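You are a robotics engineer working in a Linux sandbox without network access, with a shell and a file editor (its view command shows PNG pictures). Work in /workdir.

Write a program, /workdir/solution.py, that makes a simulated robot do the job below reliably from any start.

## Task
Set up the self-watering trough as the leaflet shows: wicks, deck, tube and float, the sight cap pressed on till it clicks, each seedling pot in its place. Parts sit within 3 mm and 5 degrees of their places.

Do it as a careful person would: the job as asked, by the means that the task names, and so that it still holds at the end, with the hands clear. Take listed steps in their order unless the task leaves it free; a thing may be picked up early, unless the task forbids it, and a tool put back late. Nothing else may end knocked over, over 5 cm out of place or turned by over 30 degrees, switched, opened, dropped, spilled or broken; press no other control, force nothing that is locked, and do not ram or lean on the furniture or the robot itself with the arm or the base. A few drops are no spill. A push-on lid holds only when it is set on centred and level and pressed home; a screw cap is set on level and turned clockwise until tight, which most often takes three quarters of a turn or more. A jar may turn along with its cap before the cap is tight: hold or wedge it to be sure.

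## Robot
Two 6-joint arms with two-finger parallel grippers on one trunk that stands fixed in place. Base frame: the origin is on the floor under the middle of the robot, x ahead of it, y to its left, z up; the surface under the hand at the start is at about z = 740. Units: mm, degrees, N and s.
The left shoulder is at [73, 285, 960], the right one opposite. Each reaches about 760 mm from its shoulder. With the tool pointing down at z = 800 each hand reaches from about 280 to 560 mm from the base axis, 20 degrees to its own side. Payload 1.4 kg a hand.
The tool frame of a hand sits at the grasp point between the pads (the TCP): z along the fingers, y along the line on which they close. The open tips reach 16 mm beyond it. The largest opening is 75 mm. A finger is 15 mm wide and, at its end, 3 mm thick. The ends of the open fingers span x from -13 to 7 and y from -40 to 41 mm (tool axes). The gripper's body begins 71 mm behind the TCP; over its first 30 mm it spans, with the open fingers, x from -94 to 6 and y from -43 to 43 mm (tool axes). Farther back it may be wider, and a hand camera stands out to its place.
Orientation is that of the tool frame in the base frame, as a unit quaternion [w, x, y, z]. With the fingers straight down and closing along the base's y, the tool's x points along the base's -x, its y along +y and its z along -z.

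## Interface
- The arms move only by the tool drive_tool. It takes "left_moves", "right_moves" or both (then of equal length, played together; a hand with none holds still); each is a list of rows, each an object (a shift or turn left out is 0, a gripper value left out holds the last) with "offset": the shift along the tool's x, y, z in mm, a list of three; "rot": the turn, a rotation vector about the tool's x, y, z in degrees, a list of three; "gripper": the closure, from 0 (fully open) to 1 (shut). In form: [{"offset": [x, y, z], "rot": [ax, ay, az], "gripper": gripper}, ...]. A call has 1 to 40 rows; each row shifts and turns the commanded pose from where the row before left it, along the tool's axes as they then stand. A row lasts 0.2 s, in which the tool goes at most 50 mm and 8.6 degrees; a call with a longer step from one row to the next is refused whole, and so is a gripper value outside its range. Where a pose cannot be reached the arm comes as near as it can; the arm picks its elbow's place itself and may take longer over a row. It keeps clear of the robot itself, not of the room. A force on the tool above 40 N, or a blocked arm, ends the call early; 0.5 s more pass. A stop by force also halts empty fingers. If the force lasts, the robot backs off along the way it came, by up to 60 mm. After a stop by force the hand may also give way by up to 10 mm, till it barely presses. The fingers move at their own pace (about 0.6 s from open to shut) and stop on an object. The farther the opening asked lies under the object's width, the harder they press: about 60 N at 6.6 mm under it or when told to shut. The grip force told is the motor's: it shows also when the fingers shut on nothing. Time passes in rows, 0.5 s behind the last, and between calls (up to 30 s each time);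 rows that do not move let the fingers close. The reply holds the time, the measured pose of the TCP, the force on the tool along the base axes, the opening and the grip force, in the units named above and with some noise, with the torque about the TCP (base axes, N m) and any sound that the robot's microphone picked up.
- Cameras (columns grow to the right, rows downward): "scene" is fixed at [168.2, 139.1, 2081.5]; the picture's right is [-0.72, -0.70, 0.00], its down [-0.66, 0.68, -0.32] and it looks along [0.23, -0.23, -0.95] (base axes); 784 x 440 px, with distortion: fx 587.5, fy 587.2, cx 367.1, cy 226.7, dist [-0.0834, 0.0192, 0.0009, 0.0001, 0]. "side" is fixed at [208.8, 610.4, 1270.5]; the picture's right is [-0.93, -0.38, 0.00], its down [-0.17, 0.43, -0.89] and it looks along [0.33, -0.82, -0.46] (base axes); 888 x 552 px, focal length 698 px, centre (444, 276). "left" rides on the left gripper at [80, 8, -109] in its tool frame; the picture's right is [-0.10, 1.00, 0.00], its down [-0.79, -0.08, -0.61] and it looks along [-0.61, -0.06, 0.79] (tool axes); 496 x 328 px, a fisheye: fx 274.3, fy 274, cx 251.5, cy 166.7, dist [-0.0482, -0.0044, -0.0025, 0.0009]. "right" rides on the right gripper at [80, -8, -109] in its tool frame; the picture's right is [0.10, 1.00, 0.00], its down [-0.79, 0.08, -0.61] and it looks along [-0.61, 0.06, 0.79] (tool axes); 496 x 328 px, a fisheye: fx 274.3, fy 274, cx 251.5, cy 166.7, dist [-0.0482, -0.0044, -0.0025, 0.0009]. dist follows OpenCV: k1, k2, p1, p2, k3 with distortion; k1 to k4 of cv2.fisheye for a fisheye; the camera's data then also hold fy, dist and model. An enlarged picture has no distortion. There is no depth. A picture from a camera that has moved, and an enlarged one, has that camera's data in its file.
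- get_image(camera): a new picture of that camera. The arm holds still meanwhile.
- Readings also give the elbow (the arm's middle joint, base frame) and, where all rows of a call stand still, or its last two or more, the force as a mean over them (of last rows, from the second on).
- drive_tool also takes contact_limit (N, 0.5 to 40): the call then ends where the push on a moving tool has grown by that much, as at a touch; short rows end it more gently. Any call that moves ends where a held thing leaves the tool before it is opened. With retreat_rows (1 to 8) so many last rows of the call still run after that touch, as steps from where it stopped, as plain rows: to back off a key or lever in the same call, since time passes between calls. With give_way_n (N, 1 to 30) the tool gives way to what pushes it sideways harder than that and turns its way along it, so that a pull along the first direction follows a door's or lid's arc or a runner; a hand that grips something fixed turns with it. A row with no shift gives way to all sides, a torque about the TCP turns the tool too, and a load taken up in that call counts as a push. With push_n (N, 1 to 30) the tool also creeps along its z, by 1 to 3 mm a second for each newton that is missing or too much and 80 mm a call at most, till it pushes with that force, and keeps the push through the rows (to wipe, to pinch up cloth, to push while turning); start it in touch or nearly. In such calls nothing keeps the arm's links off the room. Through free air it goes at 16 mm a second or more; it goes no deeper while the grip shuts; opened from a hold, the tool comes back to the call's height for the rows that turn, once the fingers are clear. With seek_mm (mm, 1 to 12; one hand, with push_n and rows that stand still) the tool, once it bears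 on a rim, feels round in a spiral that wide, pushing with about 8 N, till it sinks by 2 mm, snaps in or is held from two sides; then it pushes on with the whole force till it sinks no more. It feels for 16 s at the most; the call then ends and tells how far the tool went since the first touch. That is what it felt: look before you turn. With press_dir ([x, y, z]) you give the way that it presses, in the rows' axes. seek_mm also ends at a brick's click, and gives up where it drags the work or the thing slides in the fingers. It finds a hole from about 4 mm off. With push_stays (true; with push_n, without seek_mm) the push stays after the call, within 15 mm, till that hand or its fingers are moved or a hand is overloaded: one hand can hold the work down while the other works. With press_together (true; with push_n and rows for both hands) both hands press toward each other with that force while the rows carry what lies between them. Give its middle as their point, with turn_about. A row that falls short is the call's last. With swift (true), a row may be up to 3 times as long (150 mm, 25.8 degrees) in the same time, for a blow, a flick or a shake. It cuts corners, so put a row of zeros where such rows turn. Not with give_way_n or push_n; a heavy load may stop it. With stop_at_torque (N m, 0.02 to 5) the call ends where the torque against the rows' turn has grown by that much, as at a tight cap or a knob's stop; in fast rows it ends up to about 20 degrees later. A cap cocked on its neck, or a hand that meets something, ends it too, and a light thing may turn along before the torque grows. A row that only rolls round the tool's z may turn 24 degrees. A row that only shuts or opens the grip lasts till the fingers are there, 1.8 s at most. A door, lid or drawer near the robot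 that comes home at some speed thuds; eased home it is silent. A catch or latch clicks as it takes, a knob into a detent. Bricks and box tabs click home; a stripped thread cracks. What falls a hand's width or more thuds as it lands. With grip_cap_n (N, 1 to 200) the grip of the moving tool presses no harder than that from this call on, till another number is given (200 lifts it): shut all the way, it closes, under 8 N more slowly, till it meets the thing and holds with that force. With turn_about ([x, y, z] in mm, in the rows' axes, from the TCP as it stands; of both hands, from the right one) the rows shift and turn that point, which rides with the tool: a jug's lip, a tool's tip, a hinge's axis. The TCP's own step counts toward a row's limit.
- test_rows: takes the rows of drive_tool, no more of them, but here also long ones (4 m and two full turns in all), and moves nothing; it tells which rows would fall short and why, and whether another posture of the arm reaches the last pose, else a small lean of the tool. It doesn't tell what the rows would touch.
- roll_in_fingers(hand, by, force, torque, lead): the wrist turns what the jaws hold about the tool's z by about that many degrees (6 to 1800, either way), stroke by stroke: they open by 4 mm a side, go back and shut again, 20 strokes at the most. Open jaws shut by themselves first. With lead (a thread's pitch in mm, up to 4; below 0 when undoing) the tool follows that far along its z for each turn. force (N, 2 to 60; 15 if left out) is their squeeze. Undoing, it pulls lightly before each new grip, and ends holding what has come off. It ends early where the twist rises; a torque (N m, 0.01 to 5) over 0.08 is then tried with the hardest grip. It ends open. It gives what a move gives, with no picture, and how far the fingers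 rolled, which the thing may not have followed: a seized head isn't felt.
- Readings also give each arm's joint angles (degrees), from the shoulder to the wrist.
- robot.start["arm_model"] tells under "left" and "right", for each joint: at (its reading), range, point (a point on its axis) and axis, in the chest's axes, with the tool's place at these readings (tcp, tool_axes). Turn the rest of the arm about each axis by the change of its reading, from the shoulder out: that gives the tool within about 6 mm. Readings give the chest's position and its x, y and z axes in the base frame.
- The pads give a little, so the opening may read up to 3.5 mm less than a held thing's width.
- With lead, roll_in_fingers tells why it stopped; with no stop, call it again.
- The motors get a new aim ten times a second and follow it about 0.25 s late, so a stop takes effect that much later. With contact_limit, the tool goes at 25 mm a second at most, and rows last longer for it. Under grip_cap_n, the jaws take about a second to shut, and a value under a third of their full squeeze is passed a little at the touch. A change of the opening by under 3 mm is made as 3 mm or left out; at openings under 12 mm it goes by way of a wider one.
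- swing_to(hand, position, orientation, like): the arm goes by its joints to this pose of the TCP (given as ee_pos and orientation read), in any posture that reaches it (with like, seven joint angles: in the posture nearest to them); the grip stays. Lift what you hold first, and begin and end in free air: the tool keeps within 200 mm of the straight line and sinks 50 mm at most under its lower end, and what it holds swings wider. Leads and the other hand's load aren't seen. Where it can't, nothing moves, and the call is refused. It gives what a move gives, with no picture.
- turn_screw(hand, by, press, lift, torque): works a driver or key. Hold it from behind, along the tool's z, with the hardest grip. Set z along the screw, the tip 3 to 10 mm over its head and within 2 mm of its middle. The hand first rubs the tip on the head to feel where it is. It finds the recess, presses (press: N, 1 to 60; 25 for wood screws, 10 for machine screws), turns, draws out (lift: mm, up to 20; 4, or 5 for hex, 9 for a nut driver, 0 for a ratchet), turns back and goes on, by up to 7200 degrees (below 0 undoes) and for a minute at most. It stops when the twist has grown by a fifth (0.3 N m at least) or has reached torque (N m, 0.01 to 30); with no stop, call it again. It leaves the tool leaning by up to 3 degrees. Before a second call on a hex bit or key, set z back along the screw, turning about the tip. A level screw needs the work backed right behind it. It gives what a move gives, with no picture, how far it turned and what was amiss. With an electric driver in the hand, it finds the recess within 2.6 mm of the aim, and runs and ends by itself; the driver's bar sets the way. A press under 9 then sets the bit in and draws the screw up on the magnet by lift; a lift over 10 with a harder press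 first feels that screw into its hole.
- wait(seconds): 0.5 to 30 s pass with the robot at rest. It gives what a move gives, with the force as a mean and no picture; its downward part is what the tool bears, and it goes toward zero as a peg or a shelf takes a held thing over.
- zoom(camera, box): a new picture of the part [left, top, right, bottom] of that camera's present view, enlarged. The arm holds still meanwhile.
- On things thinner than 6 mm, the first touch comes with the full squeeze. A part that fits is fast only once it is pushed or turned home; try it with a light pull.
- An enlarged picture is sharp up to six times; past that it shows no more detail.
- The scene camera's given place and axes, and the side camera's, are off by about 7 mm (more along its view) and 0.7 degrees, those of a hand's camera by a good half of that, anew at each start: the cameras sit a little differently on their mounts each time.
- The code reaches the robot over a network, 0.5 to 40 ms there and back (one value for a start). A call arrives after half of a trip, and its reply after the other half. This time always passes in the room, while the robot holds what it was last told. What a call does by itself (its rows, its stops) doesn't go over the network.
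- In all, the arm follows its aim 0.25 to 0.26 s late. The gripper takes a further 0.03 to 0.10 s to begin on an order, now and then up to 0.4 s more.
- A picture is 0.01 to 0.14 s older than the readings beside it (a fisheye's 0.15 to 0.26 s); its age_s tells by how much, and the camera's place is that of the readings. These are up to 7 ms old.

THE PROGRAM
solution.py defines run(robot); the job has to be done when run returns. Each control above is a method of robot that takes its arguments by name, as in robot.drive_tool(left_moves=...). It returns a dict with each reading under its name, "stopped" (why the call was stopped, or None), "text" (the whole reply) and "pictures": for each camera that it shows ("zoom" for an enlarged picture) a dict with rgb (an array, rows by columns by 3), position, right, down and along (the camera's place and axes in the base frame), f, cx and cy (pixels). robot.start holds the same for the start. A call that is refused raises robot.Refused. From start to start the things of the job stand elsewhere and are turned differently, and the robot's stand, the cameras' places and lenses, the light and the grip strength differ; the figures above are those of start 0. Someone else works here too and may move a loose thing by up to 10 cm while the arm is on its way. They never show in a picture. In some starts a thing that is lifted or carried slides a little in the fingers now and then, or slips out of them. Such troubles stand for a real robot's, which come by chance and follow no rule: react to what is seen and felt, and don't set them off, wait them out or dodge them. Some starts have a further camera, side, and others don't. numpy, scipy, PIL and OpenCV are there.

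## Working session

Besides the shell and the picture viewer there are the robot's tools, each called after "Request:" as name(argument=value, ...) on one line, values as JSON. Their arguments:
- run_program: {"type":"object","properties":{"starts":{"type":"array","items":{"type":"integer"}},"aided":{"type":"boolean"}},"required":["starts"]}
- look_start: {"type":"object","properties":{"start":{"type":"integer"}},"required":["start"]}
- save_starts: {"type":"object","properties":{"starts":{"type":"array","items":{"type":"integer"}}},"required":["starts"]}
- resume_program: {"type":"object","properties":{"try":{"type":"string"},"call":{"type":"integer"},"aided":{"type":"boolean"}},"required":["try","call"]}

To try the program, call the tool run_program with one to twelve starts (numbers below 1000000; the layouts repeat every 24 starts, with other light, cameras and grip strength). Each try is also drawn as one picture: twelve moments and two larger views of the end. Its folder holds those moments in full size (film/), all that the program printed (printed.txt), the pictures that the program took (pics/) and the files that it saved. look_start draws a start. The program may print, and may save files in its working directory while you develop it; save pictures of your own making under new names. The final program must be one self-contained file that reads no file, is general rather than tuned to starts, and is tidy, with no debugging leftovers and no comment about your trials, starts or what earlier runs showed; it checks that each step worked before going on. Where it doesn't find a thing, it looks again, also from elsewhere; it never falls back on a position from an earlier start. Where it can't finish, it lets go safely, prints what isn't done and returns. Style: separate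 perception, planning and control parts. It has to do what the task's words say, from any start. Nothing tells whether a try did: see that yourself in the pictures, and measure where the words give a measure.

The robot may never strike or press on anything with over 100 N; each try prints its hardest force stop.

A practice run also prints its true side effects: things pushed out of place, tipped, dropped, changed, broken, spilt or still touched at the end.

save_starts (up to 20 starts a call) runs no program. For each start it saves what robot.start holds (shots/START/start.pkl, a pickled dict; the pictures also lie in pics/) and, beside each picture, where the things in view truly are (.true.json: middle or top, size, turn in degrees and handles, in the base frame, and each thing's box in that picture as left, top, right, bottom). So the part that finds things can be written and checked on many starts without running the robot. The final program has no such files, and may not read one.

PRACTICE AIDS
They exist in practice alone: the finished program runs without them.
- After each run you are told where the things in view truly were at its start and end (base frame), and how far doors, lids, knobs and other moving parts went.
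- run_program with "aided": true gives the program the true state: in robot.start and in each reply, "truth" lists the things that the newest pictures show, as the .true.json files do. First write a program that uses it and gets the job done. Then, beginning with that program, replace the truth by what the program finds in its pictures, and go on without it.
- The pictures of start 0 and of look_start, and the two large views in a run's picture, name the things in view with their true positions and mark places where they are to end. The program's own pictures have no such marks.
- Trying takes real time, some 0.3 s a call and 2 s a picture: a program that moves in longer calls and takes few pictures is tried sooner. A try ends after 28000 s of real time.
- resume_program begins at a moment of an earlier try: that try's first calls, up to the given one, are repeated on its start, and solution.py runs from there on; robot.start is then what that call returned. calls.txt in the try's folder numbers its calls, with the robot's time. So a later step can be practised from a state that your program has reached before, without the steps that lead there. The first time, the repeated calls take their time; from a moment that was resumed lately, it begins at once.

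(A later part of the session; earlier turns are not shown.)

```bash
cd /workdir; wc -l src/*.py dev/*.py; cat src/a_geometry.py
```

```text
  306 src/a_geometry.py
  225 src/b_parts.py
  179 src/c_edges.py
  148 src/d_belief.py
  150 src/e_survey.py
  111 src/f_plan.py
   88 src/h_hand.py
    4 dev/build.py
   28 dev/cal2.py
   29 dev/calib.py
   13 dev/cat.py
   41 dev/common.py
   37 dev/e_look.py
   16 dev/e_scene.py
   50 dev/exp_base.py
   57 dev/fing.py
   33 dev/kin.py
   13 dev/layouts.py
    9 dev/leaf.py
   22 dev/leaf2.py
   21 dev/lib.py
   10 dev/mont.py
   32 dev/plotlay.py
   12 dev/rec.py
   17 dev/sv.py
   30 dev/sv2.py
   21 dev/t1.py
   14 dev/t2.py
   20 dev/t3.py
    6 dev/t4.py
   34 dev/t5.py
   31 dev/t6.py
   24 dev/t7.py
    9 dev/t8.py
   13 dev/t9.py
 1853 total
"""Sets up the self-watering trough: wicks, deck, tube, float, sight cap and seedling pots.

Units are mm, N and s; angles are in degrees where they are named, in radians inside twists.
The file has five parts: geometry and part models, perception, planning, control, and the job.
"""
import itertools

import cv2
import numpy as np
from scipy.spatial import ConvexHull
from scipy.spatial.transform import Rotation

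# ======================================================================================
# Geometry
# ======================================================================================

UP = np.array([0.0, 0.0, 1.0])
DEG = np.pi / 180


def unit(v):
    v = np.asarray(v, float)
    return v / np.maximum(np.linalg.norm(v, axis=-1, keepdims=True), 1e-12)


def rot(v):
    """Rotation matrix of a rotation vector (radians)."""
    return cv2.Rodrigues(np.asarray(v, float))[0]


def about(axis, angle):
    """Rotation matrices about the x (0), y (1) or z (2) axis for an array of angles."""
    angle = np.asarray(angle, float) * DEG
    i, j = (axis + 1) % 3, (axis + 2) % 3
    R = np.zeros(angle.shape + (3, 3))
    R[..., axis, axis] = 1
    R[..., i, i] = R[..., j, j] = np.cos(angle)
    R[..., j, i], R[..., i, j] = np.sin(angle), -np.sin(angle)
    return R


def rotvec(R):
    return Rotation.from_matrix(R).as_rotvec()


def frame(R=None, t=(0, 0, 0)):
    """A pose, or an array of poses, as 4 x 4 matrices."""
    R, t = np.eye(3) if R is None else R, np.asarray(t, float)
    T = np.zeros(np.broadcast_shapes(R.shape[:-2], t.shape[:-1]) + (4, 4))
    T[..., :3, :3], T[..., :3, 3], T[..., 3, 3] = R, t, 1
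    return T


def inv(T):
    return frame(T[:3, :3].T, -T[:3, :3].T @ T[:3, 3])


def apply(T, X):
    return np.asarray(X, float) @ T[:3, :3].T + T[:3, 3]


def shifted(T, d):
    """The pose T moved by d along the axes that it is given in."""
    return frame(T[..., :3, :3], T[..., :3, 3] + d)


def twisted(T, d):
    """The pose T shifted by d[:3] and turned by d[3:], both along its own axes."""
    return T @ frame(rot(d[3:]), d[:3])


def twist_between(A, B):
    D = inv(A) @ B
    return np.r_[D[:3, 3], rotvec(D[:3, :3])]


def adjoint(T):
    """Takes a twist along the axes of T to the axes of the frame that T is given in."""
    R = T[:3, :3]
    return np.block([[R, np.cross(T[:3, 3], R.T).T], [np.zeros((3, 3)), R]])


def variances(shift, turn):
    """Covariance of a twist from its standard deviations in mm and degrees."""
    return np.diag(np.r_[np.broadcast_to(shift, 3), np.broadcast_to(turn, 3) * DEG] ** 2)


def level_variances(T, shift, turn):
    """The same for deviations along the base's axes, as a twist of the pose T."""
    R = np.kron(np.eye(2), T[:3, :3].T)
    return R @ variances(shift, turn) @ R.T


def blend(A, B, s):
    return twisted(A, s * twist_between(A, B))


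def flat_pose(x, y, z, yaw=0.0):
    return frame(about(2, yaw), (x, y, z))


def heading(v):
    return np.arctan2(v[1], v[0]) / DEG


def direction(angle):
    return np.array([np.cos(angle * DEG), np.sin(angle * DEG), 0.0])


def wrap(angle):
    return (angle + 180) % 360 - 180


def angle_between(a, b):
    return np.arccos(np.clip(unit(a) @ unit(b), -1, 1)) / DEG


def turn_onto(a, b):
    """The smallest rotation that takes direction a to direction b."""
    return rot(unit(np.cross(a, b)) * angle_between(a, b) * DEG)


def tool_rotation(azimuth, tilt):
    """Fingers down and closing level; the hand's camera faces `azimuth`, the tips lean that way by `tilt`."""
    return about(2, azimuth) @ about(1, -np.asarray(tilt)) @ np.diag([-1.0, 1.0, -1.0])


def hull(points):
    """Planes (outward normal, offset) of the convex hull of the points."""
    return np.unique(np.round(ConvexHull(points).equations, 5), axis=0)


def box(xs, ys, zs):
    return hull(list(itertools.product(xs, ys, zs)))


def ring_points(r, z, x=0.0, n=20):
    a = np.arange(n) * 2 * np.pi / n
    return np.c_[x + r * np.cos(a), r * np.sin(a), np.full(n, z)]


def drum(r0, z0, r1, z1, x=0.0):
    return hull(np.vstack([ring_points(r0, z0, x), ring_points(r1, z1, x)]))


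def ray_span(planes, start, step, grow):
    """Where the rays start + s * step enter and leave a convex solid that is grown by `grow`."""
    gap = grow - (start @ planes[:, :3].T + planes[:, 3])
    rate = step @ planes[:, :3].T
    rate = np.where(np.abs(rate) < 1e-9, 1e-9, rate)
    s = gap / rate
    return np.where(rate < 0, s, -np.inf).max(1), np.where(rate > 0, s, np.inf).min(1)


class Arm:
    """Kinematics of one arm. Joint angles turn the same way for both arms here."""

    SHOULDER, UPPER, FORE, WRIST = (20, 0, 0), (0, 0, 264), (245, 0, 60), (0, 0, -74)
    TOOL = np.array([44.0, 0.0, 166.3])
    FLIP = np.diag([-1.0, 1.0, -1.0])

    def __init__(self, model, chest):
        self.base = np.array([*model["point"][0][:2], model["point"][1][2]]) + chest
        self.sign = np.sign(model["axis"][0][2])
        self.limits = np.sort([self.angles(end) for end in np.array(model["range"]).T], axis=0)

    def angles(self, reading):
        q = np.asarray(reading, float)[[0, 1, 3, 4, 5, 6]] - (0, 0, 0, 0, 90, 0)
        return q * (self.sign, 1, 1, 1, self.sign, self.sign)

    def chain(self, q):
        """The tool's pose, and a point and the axis of each joint."""
        turn = about(2, q[..., 0])
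        pitch = turn @ about(1, q[..., 1] + q[..., 2] + q[..., 3] - 180)
        shoulder = self.base + turn @ self.SHOULDER
        elbow = shoulder + turn @ about(1, q[..., 1]) @ self.UPPER
        bend = elbow + turn @ about(1, q[..., 1] + q[..., 2] - 90) @ self.FORE
        wrist = bend + pitch @ self.WRIST
        R = pitch @ about(0, -q[..., 4]) @ about(2, -q[..., 5]) @ self.FLIP
        points = [np.broadcast_to(self.base, wrist.shape), shoulder, elbow, bend, wrist, wrist]
        axes = [turn[..., 2], turn[..., 1], turn[..., 1], turn[..., 1], -pitch[..., 0], R[..., 2]]
        return frame(R, wrist + R @ self.TOOL), np.stack(points, -2), np.stack(axes, -2)

    def pose(self, q):
        return self.chain(np.asarray(q, float))[0]

    def jacobian(self, q):
        """The tool's twist, along its own axes, for a degree of each joint."""
        T, points, axes = self.chain(q)
        return np.vstack([T[:3, :3].T @ np.cross(axes, T[:3, 3] - points).T, T[:3, :3].T @ axes.T]) * DEG

    def solve(self, T):
        """Joint angles for tool poses, and how many degrees they keep from the limits (below 0: out of reach)."""
        R = T[..., :3, :3]
        wrist = T[..., :3, 3] - R @ self.TOOL - self.base
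        q1 = np.arctan2(wrist[..., 1], wrist[..., 0]) / DEG
        M = about(2, -q1) @ R @ self.FLIP
        pitch = np.arctan2(M[..., 0, 2], M[..., 2, 2]) / DEG
        q5 = np.arcsin(np.clip(M[..., 1, 2], -1, 1)) / DEG
        q6 = -np.arctan2(M[..., 1, 0], M[..., 1, 1]) / DEG
        link = about(1, pitch) @ self.WRIST
        r = np.hypot(wrist[..., 0], wrist[..., 1]) - self.SHOULDER[0] - link[..., 0]
        z = wrist[..., 2] - link[..., 2]
        upper, fore, span = self.UPPER[2], np.linalg.norm(self.FORE), np.hypot(r, z)
        bent = np.arccos(np.clip((span ** 2 - upper ** 2 - fore ** 2) / (2 * upper * fore), -1, 1))
        q2 = (np.arctan2(r, z) - np.arctan2(fore * np.sin(bent), upper + fore * np.cos(bent))) / DEG
        q3 = (bent + np.arctan2(self.FORE[2], self.FORE[0])) / DEG
        q = np.stack([q1, q2, q3, pitch + 180 - q2 - q3, q5, q6], -1)
        slack = np.minimum(q - self.limits[0], self.limits[1] - q).min(-1)
        return q, np.minimum(slack, (upper + fore - span - 3) / 2)


class Shape:
    """A rigid thing: convex solids with holes, and the edges by which it is seen.

    An edge's cue is a weighting of log red, green and blue that is higher on the edge's
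    `inside`; a cue of zeros stands for a change of any kind. An edge with a `facing`
    counts only for cameras on that side of it.
    """

    def __init__(self):
        self.solids = []
        self.cones = []
        self.edges = np.zeros((0, 15))
        self.centre, self.radius = np.zeros(3), 0.0

    def solid(self, planes, *holes):
        self.solids.append((planes, holes))
        return self

    def bound(self, centre, radius):
        self.centre, self.radius = np.array(centre, float), radius
        return self

    def _add(self, points, *rest):
        parts = [np.broadcast_to(np.asarray(a, float), points.shape) for a in (points, *rest)]
        self.edges = np.vstack([self.edges, np.hstack(parts)])

    def line(self, a, b, inside, cue, step=6.0, facing=(0, 0, 0)):
        a, b = np.array(a, float), np.array(b, float)
        n = max(2, int(round(np.linalg.norm(b - a) / step)))
        self._add(a + np.outer((np.arange(n) + 0.5) / n, b - a), unit(b - a), inside, cue, facing)

    def rectangle(self, hx, hy, z, inside, cue, step=6.0, facing=(0, 0)):
        """A level rectangle; `inside` and `facing` are given as (outward, upward)."""
        for out, half, spacing in (((0, hy, 0), (hx, 0, 0), step), ((hx, 0, 0), (0, hy, 0), step / 2)):
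            for middle in (np.array(out), -np.array(out)):
                sides = [unit(middle) * v[0] + UP * v[1] for v in (inside, facing)]
                self.line(middle - half + UP * z, middle + half + UP * z, sides[0], cue, spacing, sides[1])

    def circle(self, r, z, inside, cue, x=0.0, n=24, facing=(0, 0)):
        """A level circle; `inside` and `facing` are given as (outward, upward)."""
        out = ring_points(1.0, 0.0, n=n)
        self._add(out * r + (x, 0, z), np.cross(UP, out), out * inside[0] + UP * inside[1], cue,
                  out * facing[0] + UP * facing[1])

    def turned(self, profile, cue, *holes):
        """A body of revolution with the (radius, height) corners given from below, seen by its outline."""
        corners = np.array([(0, profile[0][1]), *profile, (0, profile[-1][1])], float)
        runs = unit(np.diff(corners, axis=0))
        normals = runs[:, ::-1] * (1, -1)
        for (r0, z0), (r1, z1) in zip(profile, profile[1:]):
            if z1 > z0:
                self.solid(drum(r0, z0, r1, z1), *holes)
                self.cones.append((r0, z0, r1, z1, np.array(cue, float), int(np.clip((z1 - z0) / 2, 1, 14))))
        for (r, z), below, above, run in zip(profile, normals, normals[1:], runs[1:]):
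            if below @ run < 0:
                for away in (below, above):
                    self.circle(r, z, -below - above, cue, n=int(np.clip(3 * r, 24, 48)), facing=-away)
        return self

    def edges_from(self, eye):
        """Edge samples as rows (point, tangent, inside, cue) for a camera at `eye`."""
        rows = [self.edges[((eye - self.edges[:, :3]) * self.edges[:, 12:]).sum(1) >= 0, :12]]
        for r0, z0, r1, z1, cue, n in self.cones:
            slope = (r1 - r0) / (z1 - z0)
            c = (r0 + slope * (eye[2] - z0)) / max(np.hypot(eye[0], eye[1]), 1e-6)
            if abs(c) >= 0.98:
                continue
            s = (np.arange(n)[:, None] + 0.5) / n
            for side in (1, -1):
                out = direction(heading(eye) + side * np.arccos(c) / DEG)
                points = out * (r0 + s * (r1 - r0)) + UP * (z0 + s * (z1 - z0))
                rows.append(np.hstack([points, np.tile(np.r_[unit(out * slope + UP), -out, cue], (n, 1))]))
        return np.vstack(rows)

    def hides(self, points, eye, grow):
        """Which of the points the shape hides from the eye (both in the shape's frame)."""
        step = eye - points
        s = np.clip(((self.centre - points) * step).sum(1) / (step * step).sum(1), 0, 1)
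        near = np.linalg.norm(points + s[:, None] * step - self.centre, axis=1) < self.radius + max(grow, 0)
        hidden = np.zeros(len(points), bool)
        for planes, holes in self.solids:
            k = np.flatnonzero(near & ~hidden)
            if not len(k):
                break
            a, b = ray_span(planes, points[k], step[k], grow)
            a, b = np.maximum(a, 0), np.minimum(b, 1)
            hit = a < b
            for hole in holes:
                c, d = ray_span(hole, points[k], step[k], -grow)
                hit &= (c > a) | (d < b)
            hidden[k] = hit
        return hidden
```

```bash
cd /workdir; cat src/b_parts.py
```

```text
# ======================================================================================
# Models of the parts and of the hand
# ======================================================================================

TABLE = 740.0
ANY = np.zeros(3)
LIGHT = np.ones(3) / 3
RED = np.array([1.0, -0.7, -0.3])
WOOD = np.array([0.6, 0.2, -0.8])
POT_CUES = {"pink": (1.0, -1.3, 0.3), "yellow": (0.4, 0.4, -0.8), "blue": (-0.9, 0.0, 0.9)}

WICK_SEATS = (-98.0, -40.0, 40.0)        # along the trough, whose +x end takes the tube
TUBE_SEAT = 98.0
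POT_SEATS = {"pink": -98.0, "yellow": -40.0, "blue": 40.0}      # as the leaflet shows them
FLOOR, SOCKET_TOP, LEDGE, RIM = 8.4, 18.4, 50.0, 62.0
PLATE = 4.0                              # the deck's thickness
LEAFLET_DEPTH, LEAFLET_TOP = 134.0, 265.0
FINGER = [(16, -5, 2.6), (1.5, -18, 5.3), (-12, -30, 7.6), (-37.5, -57, 18.3), (-57, -92, 26)]    # z, back edge, thickness


def trough_shape():
    s = Shape().bound((0, 0, 31), 145)
    s.solid(box((-134, 134), (-39, 39), (1, LEDGE - 0.5)), box((-127.1, 127.1), (-32.1, 32.1), (FLOOR - 0.1, 70)))
    flare = [(i * x, j * y, z) for i in (1, -1) for j in (1, -1) for x, y, z in ((129.3, 34.3, 46), (133.6, 38.6, 66))]
    s.solid(box((-134, 134), (-39, 39), (LEDGE - 0.5, RIM - 0.7)), hull(flare))
    s.rectangle(133.8, 38.8, RIM - 0.8, (-1, -1), ANY, facing=(-1, 0))
    s.rectangle(132.3, 37.3, RIM - 0.3, (1, 0), LIGHT, facing=(1, -0.25))
    s.rectangle(127.05, 32.1, LEDGE - 0.4, (1, 0), LIGHT, 9, facing=(-1, 0))
    s.rectangle(129.95, 35.1, LEDGE + 0.1, (-1, 0), LIGHT, 9, facing=(-1, 0))
    s.rectangle(126.6, 31.85, FLOOR, (-1, 0), LIGHT, 9, facing=(-1, 0))
    for i, j in itertools.product((1, -1), repeat=2):
        for away in ((-i, 0, 0), (0, -j, 0)):
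            s.line((134.2 * i, 39.1 * j, 6), (134.2 * i, 39.1 * j, 58), (-i, -j, 0), ANY, facing=away)
    for x, inner in [(x, 8.95) for x in WICK_SEATS] + [(TUBE_SEAT, 13.85)]:
        s.solid(drum(inner + 2.3, FLOOR, inner + 2.3, SOCKET_TOP, x), drum(inner + 0.2, 0, inner + 0.2, 30, x))
        s.circle(inner, SOCKET_TOP, (1, 0), LIGHT, x, 16, facing=(-1, 0.1))
        s.circle(inner + 2.45, SOCKET_TOP, (-1, 0), LIGHT, x, 16, facing=(1, 0))
    return s


def deck_shape():
    holes = [(x, 21.25) for x in WICK_SEATS] + [(TUBE_SEAT, 12.85)]
    s = Shape().bound((0, 0, 10), 136)
    s.solid(box((-129, 129), (-34, 34), (0, PLATE)), *[drum(r + 0.2, -2, r + 0.2, 8, x) for x, r in holes])
    s.solid(box((-6, 6), (-16, 16), (0, 29)))
    s.rectangle(129, 34.05, PLATE, (-1, 0), LIGHT, 8)
    for x, r in holes:
        s.circle(r, PLATE, (1, 0), LIGHT, x, 32)
    return s


def block_shape():
    s = Shape().bound((0, 0, 8), 120).solid(box((-115, 115), (-22, 22), (0, 17)))
    s.rectangle(115, 22, 17, (-1, 0), WOOD, facing=(-1, 0))
    s.rectangle(115, 22, 0, (-1, 1), WOOD, facing=(1, 0))
    return s


def leaflet_shape():
    """The leaning card, from the middle of its lower edge on; x runs along that edge."""
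    corners = [(-210, 0, 1), (210, 0, 1), (210, LEAFLET_DEPTH, LEAFLET_TOP), (-210, LEAFLET_DEPTH, LEAFLET_TOP)]
    s = Shape().bound((0, 67, 132), 260).solid(hull(corners + [(x, y + 2, z - 1) for x, y, z in corners]))
    for a, b, inside, step in ((0, 1, (0, 1, 0), 7), (1, 2, (-1, 0, 0), 12), (3, 0, (1, 0, 0), 12)):
        s.line(corners[a], corners[b], inside, ANY, step)
    return s


def wick_shape():
    return Shape().bound((0, 0, 18), 20).turned([(5.4, 0), (7, 2.8), (7, 33.2), (5.4, 36)], RED)


def tube_shape():
    s = Shape().bound((0, 0, 35), 38).turned([(12, 0), (12, 70)], ANY, drum(9.1, -2, 9.1, 72))
    for z, face in ((0, -1), (70, 1)):
        s.circle(8.85, z, (1, 0), LIGHT, n=32, facing=(0, face))
    s.circle(12, 70, (-1, 0), ANY, n=32, facing=(1, 0))
    return s


def float_shape(p=dict(b=8, bz=22, bz2=25, s=2.87, h=6.45, hz0=58.8, hz=65.2, hz2=84.9, e=4, top=88, b0=6, b0z=2)):
    s = Shape().bound((0, 0, 44), 46)
    s.turned([(p['b0'], 0), (p['b'], p['b0z']), (p['b'], p['bz']), (p['s'], p['bz2'])], ANY)
    s.turned([(p['s'], p['bz2']), (p['s'], p['hz0']), (p['h'], p['hz']), (p['h'], p['hz2']), (p['e'], p['top'])], RED)
    return s


def cap_shape(line):
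    """The collar and the two rings on the glass, which look `line` mm wide."""
    s = Shape().bound((0, 0, 25), 30).turned([(15, 0), (15, 10.95)], ANY, drum(12, -2, 12, 20))
    s.circle(12.23, 0, (1, 0), LIGHT, n=32, facing=(0, -1))
    for z, side in itertools.product((25.2, 41.1), (1, -1)):
        s.circle(13.25, z + side * line / 2, (0, side), LIGHT, n=32, facing=(1, 0))
    return s


def pot_shape(colour):
    s = Shape().bound((0, 0, 25), 36).turned([(17.2, 0), (19.7, 30), (25, 30), (25, 50.1)], POT_CUES[colour])
    s.circle(25, 50.1, (-1, 0), LIGHT, n=32, facing=(1, 0))
    s.circle(22.93, 50.1, (1, 0), LIGHT, n=32, facing=(-1, 0))
    return s


def finger_outline(gap):
    """The fingers' dark outline as the hand's camera sees it, in the tool frame."""
    lines = [((5.84, 2.9, 14.5), (5.78, 6.86, -7.5), (0, -1, 0), 0), ((6.12, 9.34, -16.5), (6.06, 18.24, -37.5), (0, -1, 0), 0),
             ((6.5, 0.3, 14.0), (6.5, 1.5, 14.0), (-1, 0, -1), 0), ((-17.9, 0.12, 1.5), (-44.1, 1.9, -27.5), (0, 1, 0), 30),
             ((-5.4, 0.12, 15.0), (-11.8, 0.12, 8.5), (0, 1, 0), 30), ((3.5, 0.12, 15.6), (-3.5, 0.12, 15.6), (0, 1, 0), 60)]
    s = Shape()
    for side, (a, b, inside, least_gap) in itertools.product((1, -1), lines):
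        if gap > least_gap:
            ends = (np.array([a, b]) + (0, gap / 2, 0)) * (1, side, 1)
            s.line(*ends, np.array(inside) * (1, side, 1), -LIGHT, min(2.0, np.linalg.norm(ends[1] - ends[0]) / 4))
    return s


def finger_points(gap, side):
    """Corners of one finger's convex pieces in the tool frame."""
    pieces = [[(x, y, z) for z, back, thick in part for x in (6.3, back) for y in (0, thick)]
              for part in (FINGER[:3], FINGER[2:])]
    return [(np.array(piece, float) + (0, gap / 2, 0)) * (1, side, 1) for piece in pieces]


def hand_shape(gap):
    s = Shape().bound((-40, 0, -60), 150)
    for side in (1, -1):
        for piece in finger_points(gap, side):
            s.solid(hull(piece))
    return s.solid(box((-94, 8), (-46, 46), (-101, -56)))


def hand_balls(gap):
    """Balls (x, y, z, radius) in the tool frame that outline the fingers, the body and the camera."""
    z, back, thick = np.array(FINGER).T
    balls = []
    for level in (16, 11, 6, 1, -5, -11, -17, -23, -30, -37, -44, -51, -57):
        x0, y1 = np.interp(-level, -z, back), np.interp(-level, -z, thick)
        across = np.linspace(x0, 6.3, int(np.ceil((6.3 - x0) / 12)) + 1)
        corners = [(x, y1) for x in across] + [(x0, 0), (6.3, 0)]
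        balls += [(x, side * (gap / 2 + y), level, max(0, -level - 20) / 12) for x, y in corners for side in (1, -1)]
    balls += [(x, y, -76, 17) for x in (-82, -56, -30, -4) for y in (-32, 0, 32)]
    balls += [(x, 0, -117, 12) for x in (5, 25, 45, 62)] + [(85, -7, -116, 21), (85, 7, -116, 21)]
    return np.array(balls + [(-44, 0, -110, 34), (-44, 0, -160, 36)], float)


class Grasp:
    """A way to hold a part: the tool's pose in the part's frame and the width between the pads."""

    PAD = np.array([0.0, 0.0, 10.0])      # the middle of the pads' bearing part, in the tool frame

    def __init__(self, R, height, width, penalty):
        self.pose, self.width, self.penalty = frame(R, height * UP - R @ self.PAD), width, penalty


def side_grasps(height, width, tilts, best=20, penalty=0.0, azimuths=(0,)):
    return [Grasp(tool_rotation(azimuth, tilt), height, width, penalty + ((tilt - best) / 25) ** 2)
            for azimuth in azimuths for tilt in tilts]


def end_grasp(length, penalty):
    """For a part that lies: a pad on each of its ends."""
    return [Grasp(about(0, 90), length / 2, length, penalty)]


class Kind:
    """What the program knows of a sort of part.

    `steps` are the (radius, top) of a round part, which may spin freely about its axis;
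    `slabs` are the (x, y, half length, half width, top) of the others.
    """

    def __init__(self, name, shape, grasps=(), steps=(), slabs=(), squeeze=15, reversible=False, far_shape=None):
        self.name, self.shape, self.grasps, self.squeeze = name, shape, grasps, squeeze
        self.steps, self.slabs, self.reversible = steps, slabs, reversible
        self.round, self.far_shape = bool(steps), far_shape or shape
        self.height = max(row[-1] for row in steps or slabs)
        self.radius = max(r for r, _ in steps) if steps else max(np.hypot(abs(x) + a, abs(y) + b) for x, y, a, b, _ in slabs)

    def prisms(self, T):
        """Upright prisms (x, y, yaw, half length, half width, rounding, top) that enclose the part at pose T."""
        rows = [(*apply(T, (x, y, 0))[:2], heading(T[:3, 0]), a, b, 0, T[2, 3] + top) for x, y, a, b, top in self.slabs]
        lean = np.hypot(*T[:2, 2])
        for r, top in self.steps:
            ends = apply(T, [(0, 0, 0), (0, 0, top)])
            half = max(top * lean / 2 - 0.6 * r * lean, 0)
            rows.append((*ends.mean(0)[:2], heading(T[:3, 2]), half, 0, r, ends[:, 2].max() + r * lean))
        return rows

    def corners(self):
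        """Points whose hull encloses the part."""
        if self.round:
            return np.vstack([ring_points(r, z, n=12) for r, top in self.steps for z in (0, top)])
        return np.array([(x + i * a, y + j * b, z) for x, y, a, b, top in self.slabs
                         for i in (1, -1) for j in (1, -1) for z in (0, top)], float)

    def balls(self):
        """Balls that outline the part in its own frame."""
        if self.round:
            r, top = self.steps[0]
            return np.array([(0, 0, z, r) for z in np.linspace(r, max(top - r, r), 5)], float)
        _, _, a, b, _ = self.slabs[0]
        return np.array([(x, y, 3, 3) for x in np.linspace(3 - a, a - 3, 19) for y in np.linspace(3 - b, b - 3, 5)])


UPRIGHT = (0, 8, 15, 22, 29, 35, 40, 45, 50, 55)
STEEP = (60, 65, 70, 90, 110, -90, -70)
WALLS = [(0, 0, 135, 40, SOCKET_TOP)] + [
    wall for s in (1, -1) for wall in ((0, 38 * s, 135, 2, RIM), (133 * s, 0, 2, 40, RIM),
                                       (0, 36 * s, 135, 4, LEDGE), (131 * s, 0, 4, 40, LEDGE))]
TROUGH = Kind("trough", trough_shape(), slabs=WALLS)
LEAFLET = Kind("leaflet", leaflet_shape(), slabs=[(0, 67, 210, 67, 0), (0, LEAFLET_DEPTH, 210, 0, LEAFLET_TOP)])
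BLOCK = Kind("parts block", block_shape(), slabs=[(0, 0, 115, 22, 17)])
WICK = Kind("wick", wick_shape(), side_grasps(22, 14, UPRIGHT) + side_grasps(27, 14, UPRIGHT[4:], penalty=0.5),
            steps=[(7, 36)], reversible=True)
DECK = Kind("deck", deck_shape(), side_grasps(16, 12, UPRIGHT, azimuths=(90, -90))
            + side_grasps(17, 32, (-15, 0, 10, 20, 30, 40), 10, 1.5, (0, 180)),
            slabs=[(0, 0, 129, 34, PLATE), (0, 0, 6, 16, 29)], squeeze=40)
TUBE = Kind("tube", tube_shape(), side_grasps(58, 24, UPRIGHT), steps=[(12, 70)], squeeze=25, reversible=True)
FLOAT = Kind("float", float_shape(), side_grasps(76, 13, UPRIGHT), steps=[(8, 88)])
CAP = Kind("sight cap", cap_shape(0.74), side_grasps(28, 26.5, UPRIGHT + STEEP[:3], 45) + side_grasps(28, 26.5, STEEP[3:], 0, -15)
           + side_grasps(38, 26.5, (-45, -50, -55), 0, -2) + end_grasp(50, 2), steps=[(15, 50)], squeeze=35,
           far_shape=cap_shape(3.4))
POTS = {colour: Kind(colour + " pot", pot_shape(colour), side_grasps(43, 50, UPRIGHT), steps=[(25, 50), (20, 94)], squeeze=20)
        for colour in POT_SEATS}
```

```bash
cd /workdir; cat src/c_edges.py src/d_belief.py
```

```text
# ======================================================================================
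# Perception: fitting a shape's edges to a picture
# ======================================================================================

class View:
    """An enlarged (pinhole) picture and the pose of its camera as the robot tells it."""

    def __init__(self, picture):
        self.rgb = np.asarray(picture["rgb"])
        self.f, self.centre = picture["f"], np.array([picture["cx"], picture["cy"]]) - 0.5
        self.told = camera_pose(picture)
        self.size = np.array(self.rgb.shape[1::-1])
        self.log = np.log(self.rgb.astype(np.float32) + 20)
        self._slopes = {}

    def project(self, X):
        return self.centre + self.f * X[..., :2] / np.maximum(X[..., 2:], 1.0)

    def rays(self, pixels):
        pixels = np.asarray(pixels, float)
        return np.concatenate([(pixels - self.centre) / self.f, np.ones(pixels.shape[:-1] + (1,))], -1)

    def holds(self, pixels, border=3):
        return ((pixels >= border) & (pixels <= self.size - 1 - border)).all(-1)

    def slopes(self, blur):
        """Gradients of the log colours, scaled so that a step gives its height."""
        if blur not in self._slopes:
            soft = cv2.GaussianBlur(self.log, (0, 0), blur)
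            gain = np.sqrt(2 * np.pi * (blur ** 2 + 0.8)) / 8
            self._slopes[blur] = [cv2.Sobel(soft, -1, dx, 1 - dx, scale=gain) for dx in (1, 0)]
        return self._slopes[blur]

    def response(self, pixels, normals, cues, blur):
        """The strength of the expected edge at the pixels; the last axes run over the edge samples."""
        at = np.ascontiguousarray(pixels, np.float32).reshape(-1, len(normals), 2)
        gx, gy = (cv2.remap(g, at, None, cv2.INTER_LINEAR) for g in self.slopes(blur))
        n, cues = normals.astype(np.float32), cues.astype(np.float32)
        across = gx * n[:, :1] + gy * n[:, 1:]
        along = gy * n[:, :1] - gx * n[:, 1:]
        signed = np.einsum("mnc,nc->mn", across, cues) - 0.6 * np.abs(np.einsum("mnc,nc->mn", along, cues))
        free = ~cues.any(1)
        if free.any():
            power = [np.sqrt(np.einsum("mnc,mnc->mn", g[:, free], g[:, free]) / 3) for g in (across, along)]
            signed[:, free] = power[0] - 0.8 * power[1]
        return signed


def camera_pose(picture):
    axes = np.array([picture[k] for k in ("right", "down", "along")], float).T
    return frame(Rotation.from_matrix(axes).as_matrix(), picture["position"])


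class Samples:
    """The visible edge samples of a shape at the pose T (in the camera's frame)."""

    def __init__(self, view, shape, T, screens):
        eye = inv(T)[:3, 3]
        rows = shape.edges_from(eye)
        X = apply(T, rows[:, :3])
        keep = (X[:, 2] > 20) & view.holds(view.project(X))
        keep[keep] = ~shape.hides(rows[keep, :3], eye, -0.25)
        unscreened = keep.sum()
        for other, pose, grow in screens:
            back = inv(pose)
            keep[keep] = ~other.hides(apply(back, X[keep]), back[:3, 3], grow)
        self.seen = keep.sum() / max(unscreened, 1)
        rows, X = rows[keep], X[keep]
        pixels = view.project(X)
        tangent = view.project(X + 0.1 * rows[:, 3:6] @ T[:3, :3].T) - pixels
        normals = unit(tangent[:, ::-1] * (1, -1))
        inside = ((view.project(X + 0.1 * unit(rows[:, 6:9]) @ T[:3, :3].T) - pixels) * normals).sum(1)
        scale = 0.1 * view.f / X[:, 2]
        clear = (np.abs(inside) > 0.12 * scale) & (np.linalg.norm(tangent, axis=1) > 0.1 * scale)
        self.points, self.cues, self.pixels = rows[clear, :3], rows[clear, 9:], pixels[clear]
        self.normals = (normals * np.sign(inside)[:, None])[clear]
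        X = X[clear]
        self.scale = view.f / X[:, 2]
        moves = [np.broadcast_to(a, X.shape) for a in T[:3, :3].T]
        moves += [np.cross(a, X - T[:3, 3]) for a in T[:3, :3].T]
        moves = np.stack(moves, -1)
        self.jacobian = (moves[:, :2] - (X[:, :2] / X[:, 2:])[:, :, None] * moves[:, 2:]) * self.scale[:, None, None]

    def __len__(self):
        return len(self.points)


class Fit:
    """A shape's pose in a picture: the twist from `pose` that the edges ask for is inv(info) @ pull."""

    def __init__(self, pose, info, pull, samples, found, score):
        self.pose, self.info, self.pull = pose, info, pull
        self.count, self.seen = len(samples), samples.seen      # edge samples, and the share that nothing screens
        self.found, self.score = found, score                   # the share that lies on edges, and how well


def saturate(response):
    return response / (np.abs(response) + 0.15)


def search_poses(view, shape, T, root, screens, rng):
    """Annealed random search round T; `root` is the square root of the twist's covariance."""
    samples = Samples(view, shape, T, screens)
    if len(samples) < 8:
        return []
    some = rng.permutation(len(samples))[:140]
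    points, normals, cues = samples.points[some], samples.normals[some], samples.cues[some]
    spread = np.sqrt(np.mean(np.sum((samples.jacobian[some] @ root) ** 2, axis=(1, 2))))
    if spread < 1.5:
        return [T]
    extent = np.linalg.norm(samples.pixels.std(0))
    _, gains, axes = np.linalg.svd((samples.jacobian[some] @ root).reshape(-1, 6), full_matrices=False)
    gains = gains / np.sqrt(len(some))
    blurs = [b for b in (12, 8, 5, 3, 2) if b <= max(2, min(spread / 1.5, extent / 4))]
    z = rng.standard_normal((int(np.clip(60 * (spread / blurs[0]) ** 2, 1000, 6000)), 6)) * 1.3
    z[0] = 0
    for blur in blurs[:1] + blurs + [2]:
        d = z @ root.T
        local = points @ Rotation.from_rotvec(d[:, 3:]).as_matrix().transpose(0, 2, 1) + d[:, None, :3]
        score = saturate(view.response(view.project(apply(T, local)), normals, cues, blur)).mean(1)
        order = np.argsort(0.004 * (z ** 2).sum(1) - score)
        best = z[order[:40]]
        jitter = np.minimum(0.5, 0.7 * blur / np.maximum(gains, 1e-6))
        z = np.vstack([best, np.repeat(best, 20, 0) + (rng.standard_normal((800, 6)) * jitter) @ axes])
    chosen = []
    for candidate in best:
        if all(np.linalg.norm(gains * (axes @ (candidate - c))) > 2.0 for c in chosen):
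            chosen.append(candidate)
    return [twisted(T, root @ c) for c in chosen[:3]]


def edge_offsets(view, samples, reach):
    """For each sample the offset (px) along its normal to the likeliest edge, and that edge's strength."""
    steps = np.arange(-reach, reach + 0.25, 0.5)
    at = samples.pixels + steps[:, None, None] * samples.normals
    tangents = samples.normals[:, ::-1] * (1, -1)
    profile = sum(view.response(at + s * tangents, samples.normals, samples.cues, 0.8) for s in (-1.5, 0, 1.5)) / 3
    peak = np.zeros(profile.shape, bool)
    peak[1:-1] = (profile[1:-1] >= profile[:-2]) & (profile[1:-1] > profile[2:])
    worth = np.where(peak, profile, 0) * np.exp(-1.5 * (steps / reach) ** 2)[:, None]
    k, n = np.clip(worth.argmax(0), 1, len(steps) - 2), np.arange(len(samples))
    before, top, after = profile[k - 1, n], profile[k, n], profile[k + 1, n]
    fraction = np.clip((after - before) / np.maximum(2 * (2 * top - before - after), 1e-6), -0.5, 0.5)
    return steps[k] + 0.5 * fraction, np.where(peak[k, n], np.maximum(top, 0), 0)


def refine_pose(view, shape, T, prior, prior_info, screens):
    """Robust least squares on the edges, from the pose T on."""
    for reach in (6, 4, 3, 3):
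        samples = Samples(view, shape, T, screens)
        if len(samples) < 8:
            return None
        offsets, strength = edge_offsets(view, samples, reach)
        A = np.einsum("ni,nik->nk", samples.normals, samples.jacobian)
        noise = np.hypot(0.35, 0.12 * samples.scale)
        trust = np.clip((strength - 0.03) / 0.08, 0, 1)
        back, d = twist_between(T, prior), np.zeros(6)
        for width in (reach / 1.5, reach / 2.5, reach / 3.5, reach / 3.5):
            weight = trust / noise ** 2 / (1 + ((offsets - A @ d) / np.maximum(width, 1.5 * noise)) ** 2) ** 2
            weight *= min(1.0, 40 / len(samples))
            info = A.T @ (A * weight[:, None])
            d = np.linalg.solve(info + prior_info, A.T @ (weight * offsets) + prior_info @ back)
        T, left = twisted(T, d), offsets - A @ d
    close = np.exp(-0.5 * (left / (2 * noise)) ** 2)
    found = float(np.mean((np.abs(left) < 2.5 * noise) & (trust > 0.4)))
    back = twist_between(T, prior)
    score = float(np.mean(close * saturate(strength))) - 0.002 * back @ prior_info @ back
    return Fit(T, info, A.T @ (weight * left), samples, found, score)


def fit_shape(view, shape, T, covariance, screens=()):
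    """The best fit of a shape that is expected at T (camera frame) with this covariance of its twist."""
    covariance = covariance + np.diag([1e-4] * 3 + [1e-8] * 3)
    root, prior_info = np.linalg.cholesky(covariance), np.linalg.inv(covariance)
    starts = search_poses(view, shape, T, root, screens, np.random.default_rng(0))
    fits = [refine_pose(view, shape, start, T, prior_info, screens) for start in starts]
    return max((f for f in fits if f), key=lambda f: f.score, default=None)


# ======================================================================================
# Perception: one joint estimate of where the parts, the cameras and the hands truly are
# ======================================================================================

class Belief:
    """The covariance of all estimated frames, as in an extended Kalman filter."""

    def __init__(self):
        self.P = np.zeros((0, 0))
        self.nodes = []

    def add(self, node, covariance):
        n = len(self.P)
        node.at = slice(n, n + len(covariance))
        self.P = np.pad(self.P, (0, len(covariance)))
        self.P[node.at, node.at] = covariance
        self.nodes.append(node)

    def relation(self, viewer, node):
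        """The node's pose in the viewer's frame, and how its twist depends on the state."""
        T = inv(viewer.pose) @ node.pose
        return T, node.jacobian() - adjoint(inv(T)) @ viewer.jacobian()

    def expect(self, viewer, node):
        T, G = self.relation(viewer, node)
        return T, G @ self.P @ G.T

    def update(self, viewer, node, fit):
        total = np.zeros(len(self.P))
        for _ in range(3):
            T, G = self.relation(viewer, node)
            gain = self.P @ G.T @ np.linalg.inv(np.eye(6) + fit.info @ G @ self.P @ G.T)
            step = gain @ (fit.info @ (twist_between(T, fit.pose) + G @ total) + fit.pull) - total
            total += step
            for other in self.nodes:
                other.correct(step[other.at])
        self.P -= gain @ fit.info @ G @ self.P
        self.P = (self.P + self.P.T) / 2


class Node:
    """An uncertain frame that rides on its parent (None: the base frame)."""

    def __init__(self, belief, parent, local, covariance):
        self.belief, self.parent, self.local = belief, parent, local
        belief.add(self, covariance)

    @property
    def pose(self):
        return self.parent.pose @ self.local if self.parent else self.local

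    def jacobian(self):
        J = adjoint(inv(self.local)) @ self.parent.jacobian() if self.parent else np.zeros((6, len(self.belief.P)))
        J[:, self.at] = np.eye(6)
        return J

    def correct(self, step):
        self.local = twisted(self.local, step)

    def put(self, parent, local, covariance):
        """Start the estimate afresh."""
        self.parent, self.local = parent, local
        self.belief.P[self.at, :] = self.belief.P[:, self.at] = 0
        self.doubt(covariance)

    def doubt(self, covariance):
        self.belief.P[self.at, self.at] += covariance


class ToolNode:
    """A hand's true tool frame: the readings plus a lasting offset and a changing play in each joint."""

    OFFSET = np.array([1.2, 1.5, 1.5, 2.0, 2.0, 2.0])
    PLAY = np.array([0.2, 0.15, 0.2, 0.4, 0.4, 0.5])

    def __init__(self, belief, arm, told, q):
        self.belief, self.arm, self.told, self.q = belief, arm, told, q
        self.state = np.zeros(12)
        belief.add(self, np.diag(np.r_[self.OFFSET, self.PLAY] ** 2))

    @property
    def error(self):
        return self.state[:6] + self.state[6:]

    @property
    def pose(self):
        return self.told @ inv(self.arm.pose(self.q)) @ self.arm.pose(self.q + self.error)

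    def jacobian(self):
        J = np.zeros((6, len(self.belief.P)))
        J[:, self.at] = np.tile(self.arm.jacobian(self.q + self.error), 2)
        return J

    def correct(self, step):
        self.state += step

    def moved(self, told, q):
        travel = np.abs(q - self.q)
        keep = np.r_[np.ones(6), np.exp(-(travel + 0.1 * travel.max() + 0.05) / 1.5)]
        drift = np.minimum(travel.max(), 30) / 30 * (0.25 * self.PLAY) ** 2
        P = self.belief.P
        P[self.at, :] *= keep[:, None]
        P[:, self.at] *= keep
        P[self.at, self.at] += np.diag(np.r_[drift, (1 - keep[6:] ** 2) * self.PLAY ** 2])
        self.state *= keep
        self.told, self.q = told, q

    def told_for(self, pose):
        """What the readings will be when the tool truly is at this pose."""
        q = self.arm.solve(pose)[0]
        return pose @ inv(self.arm.pose(q)) @ self.arm.pose(q - self.error)


class Camera(Node):
    """A camera, with the lens of its plain picture for aiming enlarged ones."""

    def __init__(self, robot, name, belief, tool=None):
        self.robot, self.name, self.lens = robot, name, robot.start["pictures"][name]
        self.size = np.array(np.shape(self.lens["rgb"])[1::-1])
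        self.mount = inv(tool.told) @ camera_pose(self.lens) if tool else camera_pose(self.lens)
        spread = variances((3, 3, 5.5), 0.3) if tool else variances((7, 7, 12), 0.7)
        super().__init__(belief, tool, self.mount, spread)

    def lens_pixels(self, X):
        """Where points (camera frame) lie in the plain picture."""
        k, r = self.lens.get("dist", np.zeros(4)), np.maximum(np.hypot(X[:, 0], X[:, 1]), 1e-9)
        a = np.arctan2(r, X[:, 2]) if self.lens.get("model") == "fisheye" else r / X[:, 2]
        a = a * (1 + k[0] * a ** 2 + k[1] * a ** 4)
        return self.lens["f"] * X[:, :2] * (a / r)[:, None] + (self.lens["cx"], self.lens["cy"])

    def zoom(self, low, high):
        low = np.clip(low, 0, self.size - 40)
        high = np.clip(high, low + 40, self.size)
        reply = self.robot.zoom(camera=self.name, box=[int(v) for v in (*low, *high)])
        view = View(reply["pictures"]["zoom"])
        if self.parent:
            self.parent.told = view.told @ inv(self.mount)
        return view

    def look_at(self, points, margin):
        """An enlarged picture of these points (base frame) and `margin` mm round them."""
        X = apply(inv(self.pose), points)
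        X = np.vstack([X + margin * np.array(d) for d in ((1, 0, 0), (-1, 0, 0), (0, 1, 0), (0, -1, 0))])
        X[:, 2] = np.maximum(X[:, 2], np.abs(X[:, :2]).max(1) / 1.3)
        pixels = self.lens_pixels(X)
        return self.zoom(pixels.min(0), pixels.max(0))
```

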